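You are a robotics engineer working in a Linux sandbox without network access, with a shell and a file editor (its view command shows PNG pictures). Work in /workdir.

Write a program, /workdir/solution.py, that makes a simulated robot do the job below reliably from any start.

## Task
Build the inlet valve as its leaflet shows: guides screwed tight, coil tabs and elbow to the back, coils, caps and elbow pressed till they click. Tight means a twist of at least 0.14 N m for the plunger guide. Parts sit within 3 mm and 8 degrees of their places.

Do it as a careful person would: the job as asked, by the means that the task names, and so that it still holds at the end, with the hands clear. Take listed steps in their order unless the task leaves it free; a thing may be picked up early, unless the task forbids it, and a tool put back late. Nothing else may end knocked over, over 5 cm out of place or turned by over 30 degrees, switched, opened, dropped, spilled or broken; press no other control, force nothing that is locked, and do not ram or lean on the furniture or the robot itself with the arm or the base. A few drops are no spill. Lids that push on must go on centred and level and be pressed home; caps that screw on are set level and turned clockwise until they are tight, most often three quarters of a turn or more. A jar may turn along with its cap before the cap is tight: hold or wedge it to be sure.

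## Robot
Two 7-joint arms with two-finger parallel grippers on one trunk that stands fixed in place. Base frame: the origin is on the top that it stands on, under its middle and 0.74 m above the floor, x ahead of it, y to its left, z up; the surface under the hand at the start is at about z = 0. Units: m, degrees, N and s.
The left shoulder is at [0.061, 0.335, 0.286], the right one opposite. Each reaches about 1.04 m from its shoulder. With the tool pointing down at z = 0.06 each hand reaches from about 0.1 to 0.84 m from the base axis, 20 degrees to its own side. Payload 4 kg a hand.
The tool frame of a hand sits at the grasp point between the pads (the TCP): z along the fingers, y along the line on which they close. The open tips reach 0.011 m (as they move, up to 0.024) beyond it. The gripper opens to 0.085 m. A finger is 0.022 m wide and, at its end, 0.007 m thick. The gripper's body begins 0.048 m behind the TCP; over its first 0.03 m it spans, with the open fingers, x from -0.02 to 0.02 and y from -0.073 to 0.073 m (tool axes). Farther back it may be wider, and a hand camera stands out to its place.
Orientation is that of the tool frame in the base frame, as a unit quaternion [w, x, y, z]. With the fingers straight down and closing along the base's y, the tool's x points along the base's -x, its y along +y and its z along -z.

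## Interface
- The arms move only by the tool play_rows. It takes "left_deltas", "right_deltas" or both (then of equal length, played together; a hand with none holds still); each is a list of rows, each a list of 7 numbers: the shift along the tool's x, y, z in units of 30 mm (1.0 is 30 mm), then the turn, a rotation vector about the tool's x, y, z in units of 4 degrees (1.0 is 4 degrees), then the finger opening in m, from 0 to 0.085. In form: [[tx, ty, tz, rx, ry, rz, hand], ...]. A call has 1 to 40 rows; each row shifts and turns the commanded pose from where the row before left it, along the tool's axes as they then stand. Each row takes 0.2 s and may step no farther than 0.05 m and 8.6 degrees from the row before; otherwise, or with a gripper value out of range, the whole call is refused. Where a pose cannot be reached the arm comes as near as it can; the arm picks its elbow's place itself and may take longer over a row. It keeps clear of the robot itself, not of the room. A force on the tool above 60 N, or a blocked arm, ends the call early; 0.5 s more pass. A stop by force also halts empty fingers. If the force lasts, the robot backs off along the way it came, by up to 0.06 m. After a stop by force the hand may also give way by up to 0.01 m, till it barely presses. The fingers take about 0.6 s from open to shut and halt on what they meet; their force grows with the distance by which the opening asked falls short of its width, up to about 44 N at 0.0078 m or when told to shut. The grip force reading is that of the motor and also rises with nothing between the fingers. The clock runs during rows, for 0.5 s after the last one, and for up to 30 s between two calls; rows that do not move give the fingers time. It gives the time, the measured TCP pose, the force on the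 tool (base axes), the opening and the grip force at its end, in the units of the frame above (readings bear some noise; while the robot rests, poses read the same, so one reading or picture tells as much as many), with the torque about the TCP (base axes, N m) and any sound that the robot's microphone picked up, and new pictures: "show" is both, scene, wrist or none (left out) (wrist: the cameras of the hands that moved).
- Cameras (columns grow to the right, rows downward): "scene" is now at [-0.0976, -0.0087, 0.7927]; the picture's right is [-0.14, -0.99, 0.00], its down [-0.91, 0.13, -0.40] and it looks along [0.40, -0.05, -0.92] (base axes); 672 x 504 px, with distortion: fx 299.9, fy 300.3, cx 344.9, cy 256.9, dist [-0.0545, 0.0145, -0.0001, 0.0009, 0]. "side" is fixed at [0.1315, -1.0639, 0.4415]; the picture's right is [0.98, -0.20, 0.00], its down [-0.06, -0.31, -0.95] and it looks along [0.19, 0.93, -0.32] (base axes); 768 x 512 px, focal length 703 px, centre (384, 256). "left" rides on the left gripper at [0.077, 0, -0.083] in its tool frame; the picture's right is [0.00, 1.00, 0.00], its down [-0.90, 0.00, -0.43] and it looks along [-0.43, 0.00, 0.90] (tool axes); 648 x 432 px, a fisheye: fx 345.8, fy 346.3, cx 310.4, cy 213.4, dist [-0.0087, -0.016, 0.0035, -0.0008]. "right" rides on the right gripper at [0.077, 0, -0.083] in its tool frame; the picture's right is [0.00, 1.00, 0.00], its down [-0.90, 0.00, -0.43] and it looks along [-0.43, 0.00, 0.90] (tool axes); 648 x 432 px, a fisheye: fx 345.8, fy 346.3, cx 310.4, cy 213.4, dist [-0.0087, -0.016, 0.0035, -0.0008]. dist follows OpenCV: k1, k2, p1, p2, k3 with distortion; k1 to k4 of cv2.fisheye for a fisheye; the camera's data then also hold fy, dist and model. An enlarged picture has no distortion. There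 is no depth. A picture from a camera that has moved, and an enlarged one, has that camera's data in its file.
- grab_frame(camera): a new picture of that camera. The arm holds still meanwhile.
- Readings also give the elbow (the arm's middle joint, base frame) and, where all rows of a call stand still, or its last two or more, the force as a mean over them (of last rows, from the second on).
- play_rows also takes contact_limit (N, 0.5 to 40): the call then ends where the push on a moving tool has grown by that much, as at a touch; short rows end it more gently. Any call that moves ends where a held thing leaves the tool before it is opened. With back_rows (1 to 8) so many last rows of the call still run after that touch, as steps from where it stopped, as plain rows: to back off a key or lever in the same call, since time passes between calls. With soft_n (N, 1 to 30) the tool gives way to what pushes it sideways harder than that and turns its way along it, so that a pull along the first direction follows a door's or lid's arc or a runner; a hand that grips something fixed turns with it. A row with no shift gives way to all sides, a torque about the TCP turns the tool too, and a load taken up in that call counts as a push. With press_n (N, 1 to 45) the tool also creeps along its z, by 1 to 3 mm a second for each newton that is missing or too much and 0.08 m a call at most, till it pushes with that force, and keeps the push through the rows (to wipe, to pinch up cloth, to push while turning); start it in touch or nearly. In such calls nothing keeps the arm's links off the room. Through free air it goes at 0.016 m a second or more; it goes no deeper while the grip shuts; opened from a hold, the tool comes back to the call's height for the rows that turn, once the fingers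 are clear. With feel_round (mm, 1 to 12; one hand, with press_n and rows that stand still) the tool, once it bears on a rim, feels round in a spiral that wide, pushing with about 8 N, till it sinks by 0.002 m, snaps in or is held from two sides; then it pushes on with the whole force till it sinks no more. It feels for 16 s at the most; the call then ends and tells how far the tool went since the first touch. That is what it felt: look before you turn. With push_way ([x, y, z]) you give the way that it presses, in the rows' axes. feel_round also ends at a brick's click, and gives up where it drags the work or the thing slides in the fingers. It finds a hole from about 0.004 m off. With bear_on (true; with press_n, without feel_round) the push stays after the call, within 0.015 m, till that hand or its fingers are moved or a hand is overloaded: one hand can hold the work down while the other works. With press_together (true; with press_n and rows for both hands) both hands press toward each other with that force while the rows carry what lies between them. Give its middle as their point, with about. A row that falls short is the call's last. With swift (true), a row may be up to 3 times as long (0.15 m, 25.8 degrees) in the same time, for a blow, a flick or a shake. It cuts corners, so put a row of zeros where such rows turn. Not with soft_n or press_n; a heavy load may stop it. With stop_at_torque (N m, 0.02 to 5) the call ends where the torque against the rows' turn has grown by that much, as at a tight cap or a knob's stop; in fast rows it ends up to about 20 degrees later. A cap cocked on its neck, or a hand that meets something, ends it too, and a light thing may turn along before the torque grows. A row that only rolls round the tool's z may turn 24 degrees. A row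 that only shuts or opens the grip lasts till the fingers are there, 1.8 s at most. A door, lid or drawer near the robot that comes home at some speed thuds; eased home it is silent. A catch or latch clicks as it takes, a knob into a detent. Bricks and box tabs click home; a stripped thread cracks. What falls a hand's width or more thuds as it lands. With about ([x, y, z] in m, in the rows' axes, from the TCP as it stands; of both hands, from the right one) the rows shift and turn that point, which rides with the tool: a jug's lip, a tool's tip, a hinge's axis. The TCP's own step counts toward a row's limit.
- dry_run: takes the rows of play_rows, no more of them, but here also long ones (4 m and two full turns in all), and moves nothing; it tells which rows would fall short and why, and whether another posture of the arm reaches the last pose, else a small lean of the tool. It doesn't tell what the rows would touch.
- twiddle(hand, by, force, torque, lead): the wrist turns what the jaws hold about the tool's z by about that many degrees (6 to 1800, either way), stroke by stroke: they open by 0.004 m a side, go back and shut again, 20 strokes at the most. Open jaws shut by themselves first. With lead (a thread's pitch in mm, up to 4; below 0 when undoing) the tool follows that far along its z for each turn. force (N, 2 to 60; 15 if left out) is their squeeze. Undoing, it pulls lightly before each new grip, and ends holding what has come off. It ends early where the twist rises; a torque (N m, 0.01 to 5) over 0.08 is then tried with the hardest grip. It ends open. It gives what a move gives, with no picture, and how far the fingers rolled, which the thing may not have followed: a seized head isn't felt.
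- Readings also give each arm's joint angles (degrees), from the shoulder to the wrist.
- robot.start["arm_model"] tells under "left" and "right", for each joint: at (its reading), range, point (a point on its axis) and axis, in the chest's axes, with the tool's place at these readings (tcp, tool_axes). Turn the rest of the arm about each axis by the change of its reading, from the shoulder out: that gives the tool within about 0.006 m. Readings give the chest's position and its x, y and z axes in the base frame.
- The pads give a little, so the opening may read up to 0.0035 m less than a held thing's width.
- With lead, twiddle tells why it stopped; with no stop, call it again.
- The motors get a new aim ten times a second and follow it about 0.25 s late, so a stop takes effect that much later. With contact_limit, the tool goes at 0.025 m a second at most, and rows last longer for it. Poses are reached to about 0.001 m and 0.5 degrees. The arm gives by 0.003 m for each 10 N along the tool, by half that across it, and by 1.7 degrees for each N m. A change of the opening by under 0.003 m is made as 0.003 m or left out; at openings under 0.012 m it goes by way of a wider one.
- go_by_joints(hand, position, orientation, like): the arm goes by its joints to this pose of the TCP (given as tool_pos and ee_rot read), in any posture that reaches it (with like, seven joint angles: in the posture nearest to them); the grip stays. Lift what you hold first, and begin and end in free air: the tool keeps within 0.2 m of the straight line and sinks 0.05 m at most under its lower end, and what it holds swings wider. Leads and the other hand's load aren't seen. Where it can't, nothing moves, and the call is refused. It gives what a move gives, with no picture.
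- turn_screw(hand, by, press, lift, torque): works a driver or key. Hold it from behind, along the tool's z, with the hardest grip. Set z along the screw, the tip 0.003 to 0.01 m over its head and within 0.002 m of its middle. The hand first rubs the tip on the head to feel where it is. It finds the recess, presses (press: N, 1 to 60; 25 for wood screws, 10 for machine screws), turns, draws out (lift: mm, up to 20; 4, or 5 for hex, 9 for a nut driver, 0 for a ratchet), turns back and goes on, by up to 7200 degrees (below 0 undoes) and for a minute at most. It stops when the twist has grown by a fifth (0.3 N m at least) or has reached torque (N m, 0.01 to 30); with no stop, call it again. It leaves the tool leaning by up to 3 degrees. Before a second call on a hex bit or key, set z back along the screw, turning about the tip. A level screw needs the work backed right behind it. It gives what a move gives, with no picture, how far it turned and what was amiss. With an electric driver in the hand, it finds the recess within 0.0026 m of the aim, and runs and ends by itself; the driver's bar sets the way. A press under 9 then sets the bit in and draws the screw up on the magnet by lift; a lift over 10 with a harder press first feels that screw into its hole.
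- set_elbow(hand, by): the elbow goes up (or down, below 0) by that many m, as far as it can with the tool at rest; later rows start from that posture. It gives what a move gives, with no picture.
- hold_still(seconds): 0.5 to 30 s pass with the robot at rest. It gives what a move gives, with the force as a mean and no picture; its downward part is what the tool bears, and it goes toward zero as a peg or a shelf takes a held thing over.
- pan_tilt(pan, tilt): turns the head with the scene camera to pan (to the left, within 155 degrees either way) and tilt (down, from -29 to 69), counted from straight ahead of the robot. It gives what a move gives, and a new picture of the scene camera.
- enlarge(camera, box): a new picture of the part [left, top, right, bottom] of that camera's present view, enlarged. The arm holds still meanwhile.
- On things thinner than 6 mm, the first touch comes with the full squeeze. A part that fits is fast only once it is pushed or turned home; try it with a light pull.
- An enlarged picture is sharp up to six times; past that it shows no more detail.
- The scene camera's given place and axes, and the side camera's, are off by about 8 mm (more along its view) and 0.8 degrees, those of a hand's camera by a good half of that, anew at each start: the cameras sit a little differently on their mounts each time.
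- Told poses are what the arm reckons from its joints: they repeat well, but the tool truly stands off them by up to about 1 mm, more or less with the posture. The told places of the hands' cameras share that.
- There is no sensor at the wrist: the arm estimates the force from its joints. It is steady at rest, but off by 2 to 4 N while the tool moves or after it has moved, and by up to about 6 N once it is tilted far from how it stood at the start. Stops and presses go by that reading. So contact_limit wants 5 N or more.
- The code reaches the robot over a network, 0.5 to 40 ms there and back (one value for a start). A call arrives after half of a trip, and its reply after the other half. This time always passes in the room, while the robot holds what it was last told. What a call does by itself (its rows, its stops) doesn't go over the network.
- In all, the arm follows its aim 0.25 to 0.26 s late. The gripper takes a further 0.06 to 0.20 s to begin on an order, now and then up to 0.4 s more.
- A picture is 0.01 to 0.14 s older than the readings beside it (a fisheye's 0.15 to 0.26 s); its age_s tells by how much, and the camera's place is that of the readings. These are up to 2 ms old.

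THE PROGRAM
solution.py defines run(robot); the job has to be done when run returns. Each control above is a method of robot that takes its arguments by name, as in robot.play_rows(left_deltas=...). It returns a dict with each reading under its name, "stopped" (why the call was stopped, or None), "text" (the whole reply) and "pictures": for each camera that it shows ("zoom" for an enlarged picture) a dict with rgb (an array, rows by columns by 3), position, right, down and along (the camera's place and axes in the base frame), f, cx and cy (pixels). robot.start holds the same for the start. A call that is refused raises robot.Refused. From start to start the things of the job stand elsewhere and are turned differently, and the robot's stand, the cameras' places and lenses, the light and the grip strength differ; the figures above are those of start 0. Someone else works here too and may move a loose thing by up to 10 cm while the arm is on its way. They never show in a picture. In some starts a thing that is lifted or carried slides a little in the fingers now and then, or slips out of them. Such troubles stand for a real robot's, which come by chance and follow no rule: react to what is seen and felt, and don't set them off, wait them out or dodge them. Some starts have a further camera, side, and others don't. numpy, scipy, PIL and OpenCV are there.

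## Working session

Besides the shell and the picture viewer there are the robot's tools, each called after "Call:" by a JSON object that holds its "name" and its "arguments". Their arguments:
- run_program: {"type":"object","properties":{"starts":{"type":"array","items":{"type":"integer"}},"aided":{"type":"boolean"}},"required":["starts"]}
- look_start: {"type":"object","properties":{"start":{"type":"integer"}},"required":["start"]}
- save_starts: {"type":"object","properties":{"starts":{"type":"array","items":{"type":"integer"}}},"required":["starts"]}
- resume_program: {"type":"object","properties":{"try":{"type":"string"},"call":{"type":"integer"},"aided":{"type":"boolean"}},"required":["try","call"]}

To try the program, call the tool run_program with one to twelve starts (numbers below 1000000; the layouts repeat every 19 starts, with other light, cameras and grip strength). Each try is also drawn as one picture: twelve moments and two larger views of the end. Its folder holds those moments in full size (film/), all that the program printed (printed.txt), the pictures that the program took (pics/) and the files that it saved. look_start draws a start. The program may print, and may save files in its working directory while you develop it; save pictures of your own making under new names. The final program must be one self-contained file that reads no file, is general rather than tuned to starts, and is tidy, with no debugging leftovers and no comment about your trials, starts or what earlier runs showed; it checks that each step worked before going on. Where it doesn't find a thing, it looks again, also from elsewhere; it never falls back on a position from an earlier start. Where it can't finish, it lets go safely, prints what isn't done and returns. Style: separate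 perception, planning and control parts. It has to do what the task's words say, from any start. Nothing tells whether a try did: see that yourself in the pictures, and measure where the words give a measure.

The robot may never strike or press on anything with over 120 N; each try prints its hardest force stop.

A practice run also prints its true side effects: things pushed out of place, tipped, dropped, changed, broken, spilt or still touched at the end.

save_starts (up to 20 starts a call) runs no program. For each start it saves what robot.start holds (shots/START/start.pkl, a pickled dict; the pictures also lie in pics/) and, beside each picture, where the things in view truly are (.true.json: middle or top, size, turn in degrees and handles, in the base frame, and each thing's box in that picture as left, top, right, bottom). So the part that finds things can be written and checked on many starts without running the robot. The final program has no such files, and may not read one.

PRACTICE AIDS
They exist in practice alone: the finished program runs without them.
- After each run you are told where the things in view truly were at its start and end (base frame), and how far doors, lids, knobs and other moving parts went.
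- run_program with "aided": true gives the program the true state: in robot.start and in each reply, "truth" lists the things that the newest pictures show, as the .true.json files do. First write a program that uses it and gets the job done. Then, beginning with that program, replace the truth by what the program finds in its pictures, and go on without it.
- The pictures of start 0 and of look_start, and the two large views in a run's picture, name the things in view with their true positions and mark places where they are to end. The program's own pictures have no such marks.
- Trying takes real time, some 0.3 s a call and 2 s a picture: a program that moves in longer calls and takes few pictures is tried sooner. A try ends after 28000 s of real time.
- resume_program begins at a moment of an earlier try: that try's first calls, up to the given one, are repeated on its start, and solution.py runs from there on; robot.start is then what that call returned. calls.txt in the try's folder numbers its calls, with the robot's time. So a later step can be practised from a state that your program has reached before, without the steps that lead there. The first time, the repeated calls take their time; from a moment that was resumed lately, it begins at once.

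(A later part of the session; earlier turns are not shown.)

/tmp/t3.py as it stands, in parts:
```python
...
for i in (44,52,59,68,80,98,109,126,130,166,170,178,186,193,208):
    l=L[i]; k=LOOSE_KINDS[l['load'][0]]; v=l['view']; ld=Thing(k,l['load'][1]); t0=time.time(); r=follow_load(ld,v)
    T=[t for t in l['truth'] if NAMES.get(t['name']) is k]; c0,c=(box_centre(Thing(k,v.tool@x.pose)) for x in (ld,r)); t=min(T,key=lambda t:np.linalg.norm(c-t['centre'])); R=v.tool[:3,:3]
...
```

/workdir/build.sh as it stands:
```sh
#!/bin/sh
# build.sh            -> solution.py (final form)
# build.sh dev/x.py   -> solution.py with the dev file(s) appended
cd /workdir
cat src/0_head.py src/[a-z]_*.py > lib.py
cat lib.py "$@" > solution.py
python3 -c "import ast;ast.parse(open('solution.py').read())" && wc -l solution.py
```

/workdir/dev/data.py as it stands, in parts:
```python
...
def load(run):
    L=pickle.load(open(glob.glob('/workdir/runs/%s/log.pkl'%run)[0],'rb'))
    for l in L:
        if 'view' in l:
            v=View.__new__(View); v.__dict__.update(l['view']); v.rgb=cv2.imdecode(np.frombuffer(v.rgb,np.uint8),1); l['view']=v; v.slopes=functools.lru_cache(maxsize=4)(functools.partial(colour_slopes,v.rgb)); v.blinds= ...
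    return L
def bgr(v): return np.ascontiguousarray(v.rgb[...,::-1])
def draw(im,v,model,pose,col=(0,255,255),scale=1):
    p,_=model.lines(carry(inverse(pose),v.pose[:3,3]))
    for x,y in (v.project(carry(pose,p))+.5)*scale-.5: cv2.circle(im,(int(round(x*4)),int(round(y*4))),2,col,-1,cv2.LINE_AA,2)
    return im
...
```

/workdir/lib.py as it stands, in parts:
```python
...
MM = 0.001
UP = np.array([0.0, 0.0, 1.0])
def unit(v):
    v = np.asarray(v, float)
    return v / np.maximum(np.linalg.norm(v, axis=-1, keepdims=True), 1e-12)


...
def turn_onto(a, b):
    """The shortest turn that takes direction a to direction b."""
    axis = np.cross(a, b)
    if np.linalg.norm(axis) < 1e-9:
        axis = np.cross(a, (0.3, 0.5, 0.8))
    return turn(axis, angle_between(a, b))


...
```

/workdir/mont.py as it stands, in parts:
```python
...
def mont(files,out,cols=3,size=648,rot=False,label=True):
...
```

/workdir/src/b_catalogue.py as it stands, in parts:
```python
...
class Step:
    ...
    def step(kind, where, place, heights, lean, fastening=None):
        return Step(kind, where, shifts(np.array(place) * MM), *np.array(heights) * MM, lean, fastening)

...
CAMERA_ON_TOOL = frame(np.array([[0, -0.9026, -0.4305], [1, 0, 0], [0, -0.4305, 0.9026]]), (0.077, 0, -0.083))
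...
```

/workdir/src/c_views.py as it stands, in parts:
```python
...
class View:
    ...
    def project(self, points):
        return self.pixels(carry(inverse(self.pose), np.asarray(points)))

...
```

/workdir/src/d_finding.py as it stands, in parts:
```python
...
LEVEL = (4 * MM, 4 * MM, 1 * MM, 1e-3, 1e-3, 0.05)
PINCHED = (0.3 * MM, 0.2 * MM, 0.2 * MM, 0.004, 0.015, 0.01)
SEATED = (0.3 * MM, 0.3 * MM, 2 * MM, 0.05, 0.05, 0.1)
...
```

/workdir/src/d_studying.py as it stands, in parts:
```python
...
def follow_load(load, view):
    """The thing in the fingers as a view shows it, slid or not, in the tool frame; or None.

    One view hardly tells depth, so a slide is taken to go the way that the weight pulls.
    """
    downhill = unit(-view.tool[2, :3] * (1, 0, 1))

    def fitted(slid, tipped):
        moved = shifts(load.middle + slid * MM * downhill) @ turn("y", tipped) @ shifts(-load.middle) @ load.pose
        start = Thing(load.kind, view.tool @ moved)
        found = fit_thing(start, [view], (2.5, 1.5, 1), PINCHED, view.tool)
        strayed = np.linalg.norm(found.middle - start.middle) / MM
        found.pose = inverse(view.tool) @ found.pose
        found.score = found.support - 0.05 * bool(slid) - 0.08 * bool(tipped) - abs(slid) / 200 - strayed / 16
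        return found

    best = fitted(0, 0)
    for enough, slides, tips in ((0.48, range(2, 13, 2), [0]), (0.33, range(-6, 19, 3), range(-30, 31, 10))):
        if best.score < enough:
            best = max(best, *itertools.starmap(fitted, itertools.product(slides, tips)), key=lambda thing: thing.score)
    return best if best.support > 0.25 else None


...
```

```bash
cd /workdir; python3 - <<'E'
p='src/d_studying.py'; s=open(p).read()
s=s.replace('''    downhill = unit(-view.tool[2, :3] * (1, 0, 1))
''','''    downhill = unit(-view.tool[2, :3] * (1, 0, 1))
    sight = view.tool @ turn_onto(UP, load.middle - CAMERA_ON_TOOL[:3, 3])
''').replace("PINCHED, view.tool)","PINCHED, sight)")
open(p,'w').write(s)
p='src/d_finding.py'; s=open(p).read()
s=s.replace("PINCHED = (0.3 * MM, 0.2 * MM, 0.2 * MM, 0.004, 0.015, 0.01)","PINCHED = (2 * MM, 0.8 * MM, 0.2 * MM, 0.006, 0.03, 0.01)")
open(p,'w').write(s)
E
sh build.sh dev/rec.py; sed -i 's/^for idx,k in (.*/for idx,k in (((173,174),7),((181,182),8)):/; s/r=follow_load(ld,v)/r=follow_load(ld,v) or ld/' /tmp/t3.py
python3 - <<'E'
s=open('/tmp/t3.py').read()
s=s.replace("    m=p and","    IM+=[cv2.resize(cv2.getRectSubPix(draw(cv2.resize(bgr(v),None,fx=2,fy=2),v,step.kind.model,p.pose,scale=2),(520,520),tuple(2*v.project(p.middle))),(475,475)) for v in views]\n    m=p and").replace("L=load","IM=[]; L=load")
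s+="""    if i in (44,59,126,130): IM.append(cv2.resize(draw(bgr(v),v,k.model,v.tool@r.pose),(475,475)))
mont(IM,'/workdir/pics/a.png',4,475)
"""
open('/tmp/t3.py','w').write(s)
E
python3 /tmp/t3.py
```

```text
2429 solution.py
(173, 174) red coil (red seat) [np.float64(0.51), np.float64(0.55)] 0.2 0.54 0.41 | 0.1 0.5 0.1 -12.3 [] 1.7s
(181, 182) blue coil (blue seat) [np.float64(0.46), np.float64(0.52)] 0.5 0.54 0.34 | 0.2 0.3 0.3 5.9 [] 2.0s
44 diaphragm [-0.   0.3  0.8] [-0.4 -1.   0.5] 0.73 0.64 0 0.0s
52 diaphragm [1.3 0.5 0. ] [ 0.7 -0.7 -0.4] 0.76 0.67 0 0.1s
59 plunger [-0.9  0.2 -0.4] [-4.7 -1.   4.2] 0.61 0.37 10 1.2s
68 plunger [-1.2  1.   0. ] [-1.   0.5  0.2] 0.59 0.56 0 0.0s
80 plunger [-1.9 -0.8 -0.5] [-0.2  0.3  0.7] 0.59 0.44 0 0.2s
98 plunger [-0.   0.5 -0.3] [ 0.   0.6 -0.2] 0.45 0.44 0 0.2s
109 guide [-0.2  0.3 -0.1] [-0.3 -0.1 -0.1] 0.68 0.66 1 0.1s
126 guide [ 0.7 -0.2  0.9] [ 0.2 -1.1  0.3] 0.68 0.60 0 0.0s
130 guide [ 0.1  0.4 -0.2] [ 0.8 -0.9  0.3] 0.69 0.60 0 0.1s
166 red coil [-0.1  0.7  0.4] [0.  0.2 0.5] 0.81 0.77 0 0.1s
170 red coil [ 0.7 -0.8  1.2] [ 0.7 -0.2  1.1] 0.63 0.60 1 0.1s
178 blue coil [-3.  -0.  -0.6] [-2.5 -0.3 -0.2] 0.52 0.48 0 0.1s
186 screen [-1.3  0.4  0.2] [-0.7  0.2  0.6] 0.68 0.64 0 0.1s
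193 screen [-1.4  0.   0.6] [-0.6 -0.6  1.2] 0.69 0.62 0 0.1s
208 blue cap [ 1.6 -0.1  1.3] [ 0.6 -0.6  0.5] 0.73 0.65 0 0.0s
```

View /workdir/pics/a.png

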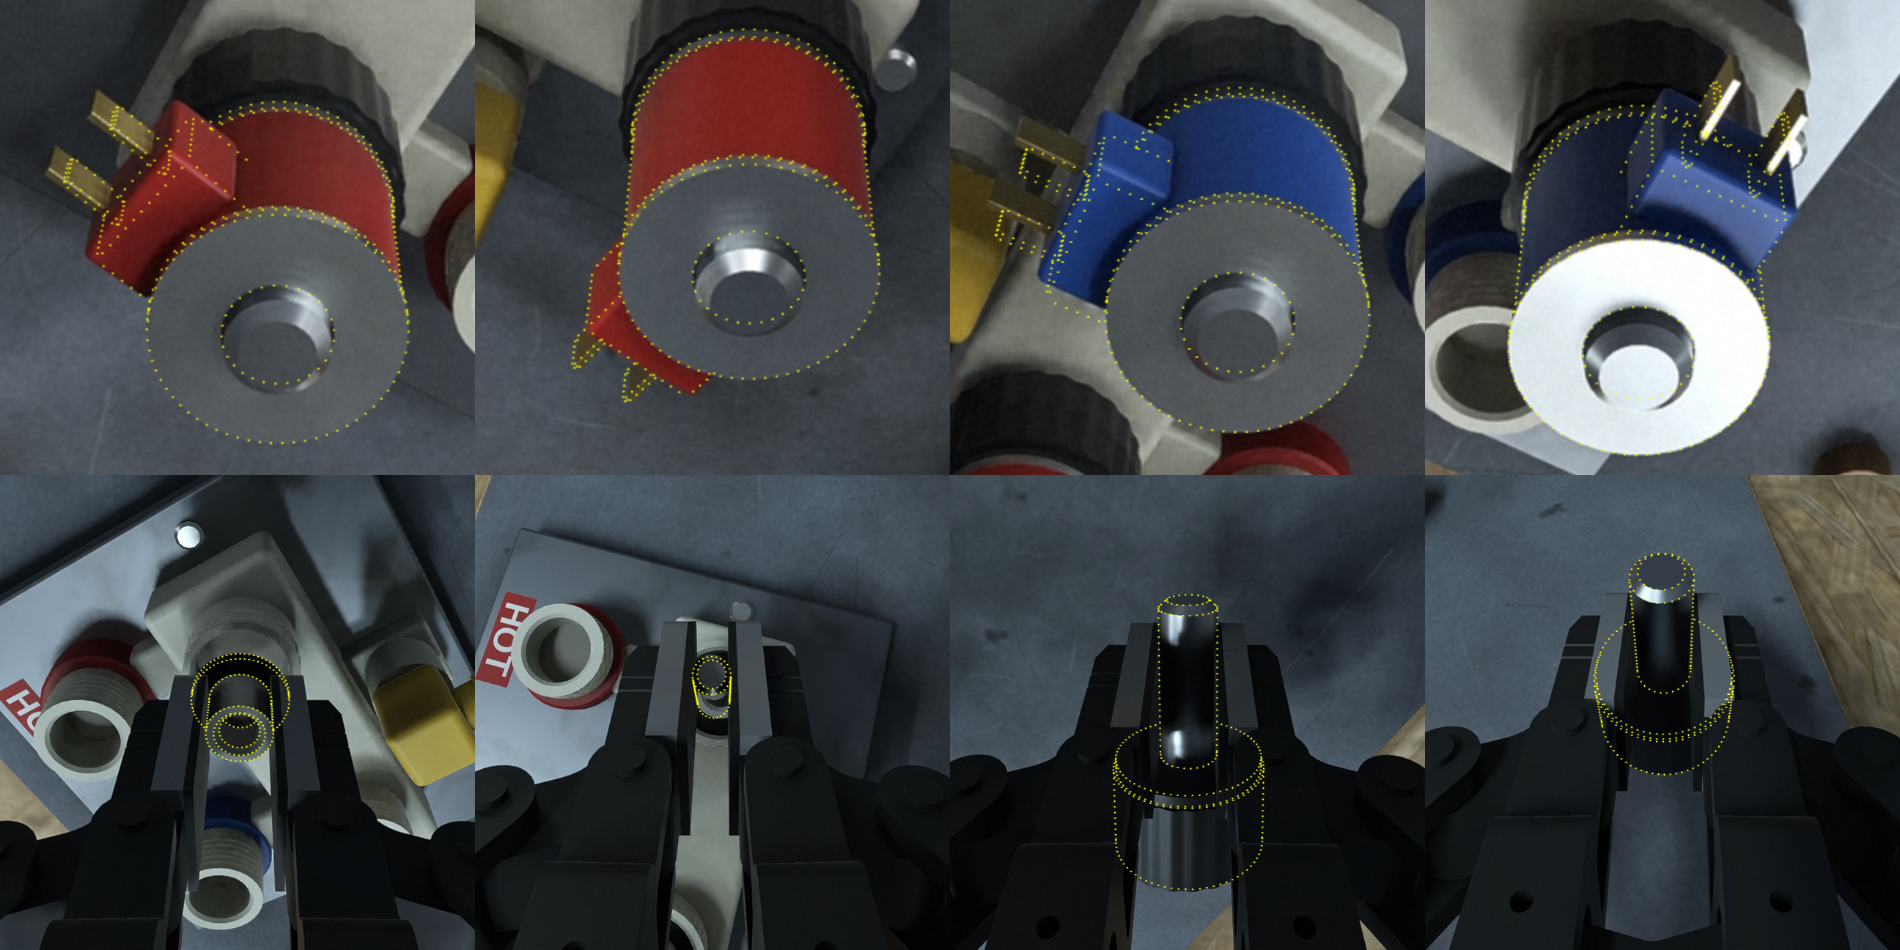

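```bash
cd /workdir && wc -l src/* && ls runs dev
```

```text
    12 src/0_head.py
   357 src/a_geometry.py
   229 src/b_catalogue.py
   156 src/c_views.py
    95 src/d_bench.py
    89 src/d_finding.py
   203 src/d_spotting.py
   139 src/d_studying.py
    80 src/e_kinematics.py
    95 src/f_planning.py
   242 src/f_plans.py
   175 src/g_control.py
   165 src/h_scouting.py
   207 src/i_handling.py
   114 src/j_job.py
  2358 total
dev:
collect.py
data.py
mount.pkl
rec.py
show_spots.py
spots.pkl
sv.py
t_board.py
t_cal.py
t_col.py
t_plan.py
t_route.py
t_spot.py
t_valve.py

runs:
002_start9
003_start0
004_start0
005_start0
006_start3
007_start3
008_start0
009_start0
010_start0
011_start0
012_start0
013_start0
014_start0
015_start0
016_start0
017_start1
017_start9
018_start10
018_start15
018_start6
018_start9
019_start19
019_start23
019_start26
019_start30
019_start32
019_start35
019_start36
020_start0
020_start2
020_start5
021_start0
022_start0
```

```bash
cd /workdir && cat src/0_head* src/a_geometry* src/b_catalogue*
```

```text
import contextlib
import copy
import dataclasses
import functools
import itertools

import cv2
import numpy as np
from scipy import ndimage
from scipy.spatial.transform import Rotation


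# ======================================================================================
# Geometry: rigid frames (4 x 4 matrices, metres) and the solids that models are made of
# ======================================================================================

MM = 0.001
UP = np.array([0.0, 0.0, 1.0])


def unit(v):
    v = np.asarray(v, float)
    return v / np.maximum(np.linalg.norm(v, axis=-1, keepdims=True), 1e-12)


def frame(rotation=None, position=(0.0, 0.0, 0.0)):
    result = np.eye(4)
    if rotation is not None:
        result[:3, :3] = rotation
    result[:3, 3] = position
    return result


def shift(x=0.0, y=0.0, z=0.0):
    return frame(None, (x, y, z))


def turn(axis, degrees):
    """A turn about 'x', 'y', 'z' or a vector."""
    axis = np.eye(3)["xyz".index(axis)] if isinstance(axis, str) else unit(axis)
    return frame(Rotation.from_rotvec(axis * np.radians(degrees)).as_matrix())


def turns(axis, degrees):
    """A stack of frames, turned about 'x', 'y' or 'z' by each of the angles."""
    angles = np.radians(np.asarray(degrees, float))
    first, second = ("xyz".index(axis) + 1) % 3, ("xyz".index(axis) + 2) % 3
    result = np.tile(np.eye(4), angles.shape + (1, 1))
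    result[..., first, first] = result[..., second, second] = np.cos(angles)
    result[..., second, first], result[..., first, second] = np.sin(angles), -np.sin(angles)
    return result


def shifts(vectors):
    """A stack of frames, shifted by each of the vectors."""
    result = np.tile(np.eye(4), np.shape(vectors)[:-1] + (1, 1))
    result[..., :3, 3] = vectors
    return result


def raised(poses, height):
    return shift(z=height) @ poses


def turn_onto(a, b):
    """The shortest turn that takes direction a to direction b."""
    axis = np.cross(a, b)
    if np.linalg.norm(axis) < 1e-9:
        axis = np.cross(a, (0.3, 0.5, 0.8))
    return turn(axis, angle_between(a, b))


def angle_between(a, b):
    return np.degrees(np.arccos(np.clip(np.sum(unit(a) * unit(b), axis=-1), -1.0, 1.0)))


def wrapped(degrees):
    return (degrees + 180.0) % 360.0 - 180.0


def heading(pose):
    """The direction of a frame's x axis as seen from above, in degrees."""
    return np.degrees(np.arctan2(pose[..., 1, 0], pose[..., 0, 0]))


def uphill(pose):
    """The direction about a frame's own z axis that points most nearly up, in degrees."""
    return np.degrees(np.arctan2(pose[2, 1], pose[2, 0]))


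def inverse(pose):
    return np.linalg.inv(pose)


def carry(pose, points):
    """Points taken through one frame, or through each of a stack of frames."""
    moved = points @ np.swapaxes(pose[..., :3, :3], -1, -2)
    return moved + (pose[:3, 3] if pose.ndim == 2 else pose[..., None, :3, 3])


def small_move(vector):
    """The frame for three shifts and a rotation vector."""
    return frame(Rotation.from_rotvec(vector[3:]).as_matrix(), vector[:3])


def move_between(a, b):
    """The shifts and the rotation vector that lead from frame a to frame b, in a's axes."""
    step = inverse(a) @ b
    return np.concatenate([step[:3, 3], Rotation.from_matrix(step[:3, :3]).as_rotvec()])


def apart(a, b):
    """The distance and the angle in degrees between two frames."""
    move = move_between(a, b)
    return np.linalg.norm(move[:3]), np.degrees(np.linalg.norm(move[3:]))


def between(a, b, share):
    """The frame that lies a share of the straight way from a to b."""
    return a @ small_move(move_between(a, b) * share)


def ramp(value, zero, one):
    """Runs from 0 to 1 as the value goes from the one mark to the other."""
    return np.clip((value - zero) / (one - zero), 0.0, 1.0)


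def spaced(low, high, step):
    """The middles of equal cells, none longer than step, between two values."""
    count = max(1, int(np.ceil(abs(high - low) / step)))
    return low + (np.arange(count) + 0.5) * (high - low) / count


class Turned:
    """A solid of revolution about the z axis.

    The outline is a closed loop of (radius, height) in mm that runs outward along the bottom
    and up the outside. A word among the corners names the paint of the stretches that follow.
    """

    CELL = 0.1 * MM

    def __init__(self, *outline):
        corners, self.paints, paint = [], [], "plain"
        for item in outline:
            if isinstance(item, str):
                paint = item
            else:
                corners.append(item)
                self.paints.append(paint)
        self.corners = np.array(corners, float) * MM
        self.floor = self.corners[:, 1].min() - 2 * MM
        loop = np.vstack([self.corners, self.corners * (-1, 1)]) - (0.0, self.floor)
        middle = int((loop[:, 0].max() + 2 * MM) / self.CELL)
        mask = np.zeros((int((loop[:, 1].max() + 2 * MM) / self.CELL), 2 * middle + 1), np.uint8)
        for half in np.split(loop, 2):
            cv2.fillPoly(mask, [np.rint(half / self.CELL + (middle, 0)).astype(np.int32)], 1)
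        field = cv2.distanceTransform(1 - mask, cv2.DIST_L2, 5) - cv2.distanceTransform(mask, cv2.DIST_L2, 5)
        self.field = field[:, middle:] * self.CELL

    def stretches(self):
        for i, paint in enumerate(self.paints):
            a, b = self.corners[i], self.corners[(i + 1) % len(self.paints)]
            if max(a[0], b[0]) > 0:
                yield a, b, unit((b[1] - a[1], a[0] - b[0])), paint

    def distance(self, points):
        row = (points[..., 2] - self.floor) / self.CELL
        column = np.hypot(points[..., 0], points[..., 1]) / self.CELL
        rows, columns = self.field.shape
        near_row, near_column = np.clip(row, 0, rows - 1), np.minimum(column, columns - 1)
        beyond = np.hypot(row - near_row, column - near_column) * self.CELL
        return self.field[(near_row + 0.5).astype(int), (near_column + 0.5).astype(int)] + beyond

    def lines(self, eye, step):
        """Points, with directions, on the creases and on the outline as seen from the eye."""
        points, directions = [], []
        for radius, height in self.corners[self.corners[:, 0] > 0]:
            around = spaced(0, 2 * np.pi, step / radius)
            c, s = np.cos(around), np.sin(around)
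            points.append(np.stack([radius * c, radius * s, np.full_like(c, height)], 1))
            directions.append(np.stack([-s, c, 0 * c], 1))
        for a, b, normal, _ in self.stretches():
            reach = normal[0] * np.hypot(eye[0], eye[1])
            offset = normal[0] * a[0] + normal[1] * (a[1] - eye[2])
            if normal[0] < 0.1 or abs(offset) >= reach:
                continue
            along = a + spaced(0, 1, step / np.linalg.norm(b - a))[:, None] * (b - a)
            for side in (-1, 1):
                around = np.arctan2(eye[1], eye[0]) + side * np.arccos(offset / reach)
                lift = np.array([[np.cos(around), np.sin(around), 0], [0, 0, 1]])
                points.append(along @ lift)
                directions.append(np.tile(unit((b - a) @ lift), (len(along), 1)))
        return np.vstack(points), np.vstack(directions)

    def lattice(self, step):
        """Points round each of its corners."""
        around = spaced(0, 2 * np.pi, min(step / self.corners[:, 0].max(), 0.4))
        return np.array([(radius * np.cos(a), radius * np.sin(a), z) for radius, z in self.corners for a in around])

    def skin(self, step):
        """Patches of the surface: (points, normals scaled by their area, paint)."""
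        for a, b, normal, paint in self.stretches():
            length = np.linalg.norm(b - a)
            shares = spaced(0, 1, step / length)
            for radius, height in a + shares[:, None] * (b - a):
                around = spaced(0, 2 * np.pi, step / radius) + height / step
                c, s, one = np.cos(around), np.sin(around), np.ones(len(around))
                area = length / len(shares) * 2 * np.pi * radius / len(around)
                points = np.stack([radius * c, radius * s, height * one], 1)
                normals = np.stack([normal[0] * c, normal[0] * s, normal[1] * one], 1)
                yield points, area * normals, paint


class Block:
    """A box between two corners (mm), with its edges rounded by a radius."""

    def __init__(self, low, high, paint="plain", rounding=0.0):
        low, high = np.array(low, float) * MM, np.array(high, float) * MM
        self.middle, self.half = (low + high) / 2, np.abs(high - low) / 2
        self.paint, self.rounding = paint, rounding * MM

    def distance(self, points):
        out = np.abs(points - self.middle) - self.half + self.rounding
        return np.linalg.norm(np.maximum(out, 0), axis=-1) + np.minimum(out.max(-1), 0) - self.rounding

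    def lines(self, eye, step):
        points, directions = [np.zeros((0, 3))], [np.zeros((0, 3))]
        core = self.half - self.rounding
        for axis, first, second in itertools.product(range(3), (-1, 1), (-1, 1)):
            direction, corner = np.eye(3)[axis], np.roll((0, first, second), axis)
            anchor = self.middle + corner * core
            bulge = unit(np.cross(direction, eye - anchor))
            bulge *= 1 if bulge @ corner > 0 else -1
            if np.any(bulge * corner < 0):
                if self.rounding > 1 * MM:
                    continue
                bulge = unit(corner)
            along = spaced(-core[axis], core[axis], step)
            points.append(anchor + self.rounding * bulge + along[:, None] * direction)
            directions.append(np.tile(direction, (len(along), 1)))
        return np.vstack(points), np.vstack(directions)

    def lattice(self, step):
        """Points all over the surface, with its edges and corners among them."""
        ranges = [np.linspace(-1, 1, int(np.ceil(2 * h / step)) + 1) for h in self.half]
        points = np.array(list(itertools.product(*ranges)))
        points = points[np.abs(points).max(1) == 1] * self.half
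        core = np.clip(points, self.rounding - self.half, self.half - self.rounding)
        return self.middle + core + self.rounding * unit(points - core)

    def skin(self, step):
        for axis, side in itertools.product(range(3), (-1, 1)):
            ranges = [spaced(-h, h, step) for h in self.half]
            ranges[axis] = [side * self.half[axis]]
            points = np.array(list(itertools.product(*ranges))) + self.middle
            area = 4 * np.prod(self.half) / self.half[axis] / len(points)
            yield points, np.tile(side * area * np.eye(3)[axis], (len(points), 1)), self.paint


class Placed:
    """A solid moved to another place."""

    def __init__(self, solid, place):
        self.solid, self.place, self.from_owner = solid, place, inverse(place)

    def distance(self, points):
        return self.solid.distance(carry(self.from_owner, points))

    def lines(self, eye, step):
        points, directions = self.solid.lines(carry(self.from_owner, eye), step)
        return carry(self.place, points), directions @ self.place[:3, :3].T

    def lattice(self, step):
        return carry(self.place, self.solid.lattice(step))

    def skin(self, step):
        for points, normals, paint in self.solid.skin(step):
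            yield carry(self.place, points), normals @ self.place[:3, :3].T, paint


class Cloud:
    """Points in small clusters, each with a ball round it."""

    def __init__(self, points):
        groups = [points]
        while len(groups[0]) > 32:
            groups = [half for group in groups
                      for half in np.array_split(group[np.argsort(group[:, np.ptp(group, axis=0).argmax()])], 2)]
        self.points = np.array([np.resize(group, groups[0].shape) for group in groups])
        self.middles = (self.points.min(1) + self.points.max(1)) / 2
        self.radii = np.linalg.norm(self.points - self.middles[:, None], axis=-1).max(1)

    def lowest(self, poses):
        return (poses[..., 2, :3] @ self.points.reshape(-1, 3).T).min(-1) + poses[..., 2, 3]

    def clearance(self, poses, obstacles, enough=15 * MM):
        """For each pose of the cloud, its least distance from any (model, pose), up to what is enough."""
        gaps = np.full(len(poses), enough)
        for model, pose in obstacles:
            local = inverse(pose) @ poses
            middles = carry(local, self.middles)
            which, cluster = np.nonzero(np.linalg.norm(middles - model.bounds[0], axis=-1) - self.radii
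                                        < model.bounds[1] + enough)
            for solid in model.solids if len(which) else ():
                near = solid.distance(middles[which, cluster]) - self.radii[cluster] < gaps[which] + 2 * MM
                points = carry(local[which[near]], self.points[cluster[near]])
                np.minimum.at(gaps, which[near], solid.distance(points).min(1))
        return gaps


class Model:
    """A rigid thing made of solids."""

    def __init__(self, solids, step=1.5 * MM, floor=None):
        self.solids, self.step = [*solids, floor] if floor else solids, step
        self.floor = floor      # one more solid, on which other things may lie

    def lattices(self):
        return [solid.lattice(max(self.step, 20 * MM)) for solid in self.solids if solid is not self.floor]

    def bounds(self):
        """The middle and the radius of a ball round the whole of it."""
        points = self.skin(2 * self.step)[0]
        middle = (points.min(0) + points.max(0)) / 2
        return middle, np.linalg.norm(points - middle, axis=1).max() + self.step

    def distance(self, points):
        return np.min([solid.distance(points) for solid in self.solids], axis=0)

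    def lowest(self, pose):
        return carry(pose, np.vstack(self.lattices))[:, 2].min()

    def hides(self, points, eye):
        """Whether this thing stands between each point and the eye (both in its own frame)."""
        middle, radius = self.bounds
        rays = unit(eye - points)
        nearest = np.sum((middle - points) * rays, axis=1)
        depth = np.sqrt(np.maximum(radius ** 2 - np.sum((middle - points) ** 2, axis=1) + nearest ** 2, 0))
        travelled = np.maximum(nearest - depth, 0.6 * MM)
        end = np.minimum(nearest + depth, np.linalg.norm(eye - points, axis=1))
        hidden = np.zeros(len(points), bool)
        going = np.flatnonzero(travelled < end)
        for _ in range(40):
            if not len(going):
                break
            gap = self.distance(points[going] + travelled[going, None] * rays[going])
            hidden[going] = gap < -0.2 * MM
            travelled[going] += np.maximum(gap, 0.7 * MM)
            going = going[~hidden[going] & (travelled[going] < end[going])]
        return hidden

    def lines(self, eye):
        """The points of its edges that can be seen from the eye, with their directions."""
        found = [solid.lines(eye, self.step) for solid in self.solids]
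        points, directions = (np.vstack(column) for column in zip(*found))
        seen = ~self.hides(points, eye)
        return points[seen], directions[seen]

    @functools.lru_cache(maxsize=None)
    def skin(self, step):
        """Points, area-scaled normals and paints of the outer surface."""
        patches = [patch for solid in self.solids for patch in solid.skin(step)]
        points, normals = (np.vstack([patch[i] for patch in patches]) for i in (0, 1))
        paints = np.concatenate([[patch[2]] * len(patch[0]) for patch in patches])
        outside = self.distance(points + 0.4 * MM * unit(normals)) > 0.1 * MM
        return points[outside], normals[outside], paints[outside]


# ======================================================================================
# Catalogue: the shapes of the parts, the valve, the board and the hand (sizes in mm)
# ======================================================================================

@dataclasses.dataclass(eq=False)
class Hold:
    """Where the pads may pinch a part: between them lie the contact points, in its own frame."""

    width: float
    contacts: np.ndarray
    closing: tuple = None       # the line on which they close; None for any across the z axis


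def along_axis(width, low, high):
    return Hold(width * MM, np.outer(spaced(low, high, 1.0), UP) * MM)


def across_faces(width, middle, radius, closing):
    ring = [(radius * np.cos(a), radius * np.sin(a), 0) for a in spaced(0, 2 * np.pi, 0.5)]
    return Hold(width * MM, (carry(turn_onto(UP, closing), np.array(ring)) + middle) * MM, closing)


@dataclasses.dataclass(eq=False)
class Kind:
    """A sort of thing. Its own z axis points up when it sits in the valve."""

    name: str
    model: Model
    colour: str                 # the paint that gives it away in a picture
    rests: tuple = ((0, 0),)    # how it may lie, handiest first: (tilt about y, after a spin about z)
    holds: tuple = ()
    round: bool = True          # whether a spin about z leaves it as it was
    height: float = 0.0
    delicate: bool = False
    reversible: bool = False    # whether its two ends are alike
    righting: float = 0.0       # the tilt from which it falls back upright by itself
    press_opening: float = 0.0  # the opening at which both finger tips bear on its top
    side_width: float = 0.0     # how wide it is along y, if it has to face a certain way
    unsteady: float = 0.0       # what it costs to stand it up on the board

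    @property
    def flip(self):
        return shift(z=self.height) @ turn("y", 180)


def coil_kind(colour):
    pins = [Block((22, y - 0.4, 20), (30, y + 0.4, 26), "steel") for y in (-4.4, 4.4)]
    body = Turned("steel", (8.3, 0), (16, 0), (16, 2), colour, (15.7, 2.01), "steel", (15.7, 30), (16, 30.01),
                  (16, 32), "shade", (6.9, 32), "steel", (6.9, 1.4))
    model = Model([body, Block((12, -8.8, 16), (22, 8.8, 29), colour, 0.7), *pins])
    rests = [(0, 0), *itertools.product((90, 45, 135), (-65, 65)), (45, 0), (45, 180), (90, 180), (180, 0)]
    return Kind(f"{colour} coil", model, colour, tuple(rests), (along_axis(32, 0, 32),), False, 32 * MM,
                press_opening=18 * MM, side_width=32 * MM)


def cap_kind(colour):
    model = Model([Turned(colour, (13.7, 0), (16.25, 0), (16.25, 32), (15.4, 33), (0, 33), (0, 31), (13.7, 31))])
    rests = ((0, 0), (90, 0), (25, 0), (155, 0), (180, 0))
    return Kind(f"{colour} cap", model, colour, rests, (along_axis(32.5, 0, 32),), height=33 * MM)


def elbow_kind():
    barbs = [corner for z in (14.95, 20.7, 26.45) for corner in ((5.4, z), (6.3, z + 0.01))]
    model = Model([Block((-9, -9, 12), (9, 9, 34), "yellow", 2.7),
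                   Turned("yellow", (0, 0), (4.7, 0), (6, 1.3), (6, 13), (0, 13)),
                   Placed(Turned("yellow", (0, 8), (5.4, 8), *barbs, (5.4, 32.2), (0, 32.2)),
                          shift(z=25 * MM) @ turn("y", 90))])
    holds = (across_faces(41.2, (11.6, 0, 25), 4, (1, 0, 0)), across_faces(18, (0, 0, 27), 4, (0, 1, 0)),
             across_faces(34, (0, 0, 17), 3.5, (0, 0, 1)))
    rests = ((90, 90), (90, -90), (90, 180), (180, 0), (35, 0))
    return Kind("elbow", model, "yellow", rests, holds, False, 34 * MM, side_width=18 * MM)


ELBOW = elbow_kind()
DIAPHRAGM = Kind(
    "diaphragm",
    Model([Turned("black", (0, 0), (10.05, 0), (10.85, 0.8), (10.85, 3), "white", (6.9, 3), (6.9, 15), (5.3, 15),
                  "shade", (4.2, 13.9), (4.2, 7), (0, 7))], MM),
    "black", ((0, 0), (108, 0), (25, 0), (47, 0), (75, 0), (180, 0)), (along_axis(13.8, 4, 15),),
    height=15 * MM, delicate=True, righting=35)
PLUNGER = Kind(
    "plunger", Model([Turned("steel", (0, 0), (3, 0), (4, 1), (4, 29), (3, 30), (0, 30))], MM),
    "steel", ((0, 0), (90, 0)), (along_axis(8, 1, 29),), height=30 * MM, reversible=True, unsteady=4)
GUIDE = Kind(
    "guide",
    Model([Turned("black", (15.1, 0), (17.4, 0), (17.4, 18.7), (16.8, 18.71), (16.8, 21.2), "steel", (6.55, 21.2),
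                  (6.55, 56.2), (4.75, 58), "black", (0, 58), (0, 19), (15.1, 19))]),
    "black", ((0, 0), (106, 0), (25, 0), (85, 0), (126, 0)),
    (along_axis(13.1, 23, 56), along_axis(35.4, 0, 19)), height=58 * MM)
SCREEN = Kind(
    "screen",
    Model([Turned("green", (0, 0), (7.8, 0), (9, 1.2), (9, 6), (12.3, 6), (12.3, 8.6), "steel", (7.5, 8.6),
                  (7.4, 18), (5.1, 20), (0, 20))], MM),
    "green", ((0, 0), (60, 0), (30, 0), (118, 0), (180, 0)), (along_axis(15, 9.5, 18),),
    height=20 * MM, delicate=True, righting=20)
COILS = {colour: coil_kind(colour) for colour in ("red", "blue")}
CAPS = {colour: cap_kind(colour) for colour in ("red", "blue")}
HOLDERS = [Kind("holder", Model([Turned("brown", (inner, 0), (outer, 0), (outer, height), (inner, height))], MM),
                "brown") for inner, outer, height in ((6.8, 10.8, 14), (4.7, 8.7, 8))]

LOOSE_KINDS = [ELBOW, *COILS.values(), *CAPS.values(), SCREEN, *HOLDERS, GUIDE, DIAPHRAGM, PLUNGER]

# The valve's frame: on the board under its middle, x to the back, y to the hot side.
SIDES = {"red": 34, "blue": -34}
SEAT_X, INLET_X, OUTLET_X = 16, -32, 48
PLATE_HALF, PLATE_TOP = np.array([65, 71]) * MM, 14 * MM
THREAD_PITCH = 1.5 * MM
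TIGHT = 0.14                    # N m


def valve_kind():
    def at(x, y, *outline):
        return Placed(Turned(*outline), shift(x * MM, y * MM))

    def socket(foot, top, outer, inner, floor, chamfer):
        return ("white", (0, foot), (outer, foot), (outer, top), (inner + chamfer, top), "shade",
                (inner, top - chamfer), (inner, floor), (0, floor))

    solids = [Block((-3, -54, 14), (35, 54, 33), "white", 2.5), Block((33, -11, 14), (60, 11, 23), "white", 1.5),
              at(OUTLET_X, 0, *socket(22, 37, 10.55, 6.15, 23, 1.2))]
    for colour, y in SIDES.items():
        solids += [at(SEAT_X, y, *socket(32, 46, 14.1, 11.4, 40.4, 1)),
                   at(INLET_X, y, *socket(23, 41, 13.25, 9.25, 27, 1)),
                   at(INLET_X, y, colour, (0, 14), (16.45, 14), (16.45, 24), (0, 24)),
                   at(SEAT_X, np.sign(y) * 62, (0, 14), (3.8, 14), (3.8, 15.2), (3, 16), (0, 16)),
                   Block((-18, y - 7.8, 14), (-1, y + 7.8, 23.8), "white", 1.5),
                   Block((-62.3, y - 15, 14), (-51.5, y + 15, 14.3), colour)]
    return Kind("valve", Model(solids, 2 * MM, Block((-65, -71, 0), (65, 71, 14))), "red", round=False)


VALVE = valve_kind()

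# The board's frame: on the table under its middle. The leaflet stands behind it.
BOARD_TOP, RAIL_WIDTH = 11 * MM, 12 * MM
BOARD_HALF = np.array([160, 370]) * MM
BOARD = Model([Block((-160, 358, 0), (160, 370, 33)), Block((-160, -370, 0), (160, -358, 33))], 4 * MM,
              Block((-160, -370, 0), (160, 370, 11)))
ROOM = Model([Block((168, -900, 0), (600, 900, 120)), Block((215, -900, 0), (600, 900, 280)),
              Block((370, -900, 0), (600, 900, 900)), Block((-500, 690, 0), (600, 900, 900))], 0.1,
             Block((-500, -900, -200), (600, 900, 0)))

# What each arm has to keep off, in the base frame: the head's pole, both arms' feet, the other arm at rest.
OUTWARD = {"left": 1, "right": -1}
FEET = Model([Block((-50, -50, -20), (85, 50, 60), rounding=10), Block((-50, -40, 0), (40, 40, 900), rounding=30),
              *(Block((12, y - 48, -50), (108, y + 48, 340), rounding=47) for y in (-330, 330))], 0.05)
ROBOT = {side: Model([*FEET.solids, Block((5, -sign * 275, 200), (120, -sign * 395, 780), rounding=55),
                      Block((240, -sign * 360, 445), (460, -sign * 580, 900), rounding=70)], 0.05)
         for side, sign in OUTWARD.items()}


@dataclasses.dataclass(eq=False)
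class Step:
    """One part of the leaflet: where the part ends in the valve, and how it gets there."""

    kind: Kind
    where: str
    home: np.ndarray
    clear: float                # how far above its home it is free of all that it goes over or into
    entry: float                # how far above its home the close fit begins
    proud: float                # how far above its home it may stay when it is only set in
    lean: float                 # how far the hand may lean from upright to set it in
    fastening: str              # None, "click" or "screw"

    def __str__(self):
        return f"{self.kind.name} ({self.where})"


def leaflet():
    def step(kind, where, place, heights, lean, fastening=None):
        return Step(kind, where, shifts(np.array(place) * MM), *np.array(heights) * MM, lean, fastening)

    def pair(kinds, where, x, z, *rest):
        return [step(kinds[colour] if isinstance(kinds, dict) else kinds, f"{colour} {where}", (x, y, z), *rest)
                for colour, y in SIDES.items()]

    return [step(ELBOW, "outlet", (OUTLET_X, 0, 25), (12, 12, 7), 65, "click"),
            *pair(DIAPHRAGM, "seat", SEAT_X, 40.4, (6, 6, 1.5), 85),
            *pair(PLUNGER, "seat", SEAT_X, 47.4, (8, 8, 1.5), 70),
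            *pair(GUIDE, "seat", SEAT_X, 37.8, (40, 21, 6.5), 0, "screw"),
            *pair(COILS, "seat", SEAT_X, 59.2, (37, 37, 6), 0, "click"),
            *pair(SCREEN, "inlet", INLET_X, 34.3, (7, 7, 1.5), 85),
            *pair(CAPS, "inlet", INLET_X, 24.2, (30, 19, 7), 0, "click")]


LEAFLET = leaflet()


def covered(step, fitted):
    """Whether the part of a later step sits over that of this one."""
    return any(other.where == step.where for other in LEAFLET[LEAFLET.index(step) + 1:] if other in fitted)


@functools.lru_cache(maxsize=None)
def valve_with(steps):
    """The valve with the parts of these steps at home in it."""
    bare = [solid for solid in VALVE.model.solids if solid is not VALVE.model.floor]
    parts = [Placed(solid, step.home) for step in steps for solid in step.kind.model.solids]
    return dataclasses.replace(VALVE, model=Model(bare + parts, VALVE.model.step, VALVE.model.floor))


# The hand, in its tool frame.
PAD_HALF_WIDTH = 11 * MM
FULL_OPENING = 85 * MM
ARM_GIVE = 0.3 * MM             # for each newton along the tool
TOOL_DOWN = frame(np.diag([-1.0, 1.0, -1.0]))
CAMERA_ON_TOOL = frame(np.array([[0, -0.9026, -0.4305], [1, 0, 0], [0, -0.4305, 0.9026]]), (0.077, 0, -0.083))


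def tip_reach(opening):
    """How far the finger tips lie beyond the tool's point."""
    return np.interp(opening / MM, (0, 14, 24, 36, 45, 56, 85), (23.6, 24, 23.6, 22.5, 21.5, 19.5, 11)) * MM


@functools.lru_cache(maxsize=None)
def hand_shape(opening_mm):
    """The fingers as a model, and points all over the hand and the wrist."""
    gap, tip = opening_mm / 2, tip_reach(opening_mm * MM) / MM
    fingers = [(Block((-x, side * inner, low), (x, side * outer, high)), step) for side in (-1, 1)
               for x, inner, outer, low, high, step in (
                   (11, gap, gap + 7, tip - 6, tip, 3), (11, gap, gap + 13, tip - 38, tip - 6, 5),
                   (19, max(gap - 8, 1), gap + 28, tip - 58, tip - 38, 8))]
    reach = max(gap + 28, 64)
    body = [(Block((-20, -reach, -85), (20, reach, tip - 58)), 13), (Block((-55, -18, -118), (-20, 18, -82)), 15),
            (Block((62, -15, -115), (98, 15, -81)), 12), (Block((35, -47, -163), (80, 47, -140)), 24),
            (Block((-38, -38, -220), (38, 38, -85)), 26), (Block((-48, -48, -355), (48, 48, -220)), 34)]
    points = np.vstack([block.lattice(step * MM) for block, step in fingers + body])
    return Model([block for block, _ in fingers]), points
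```

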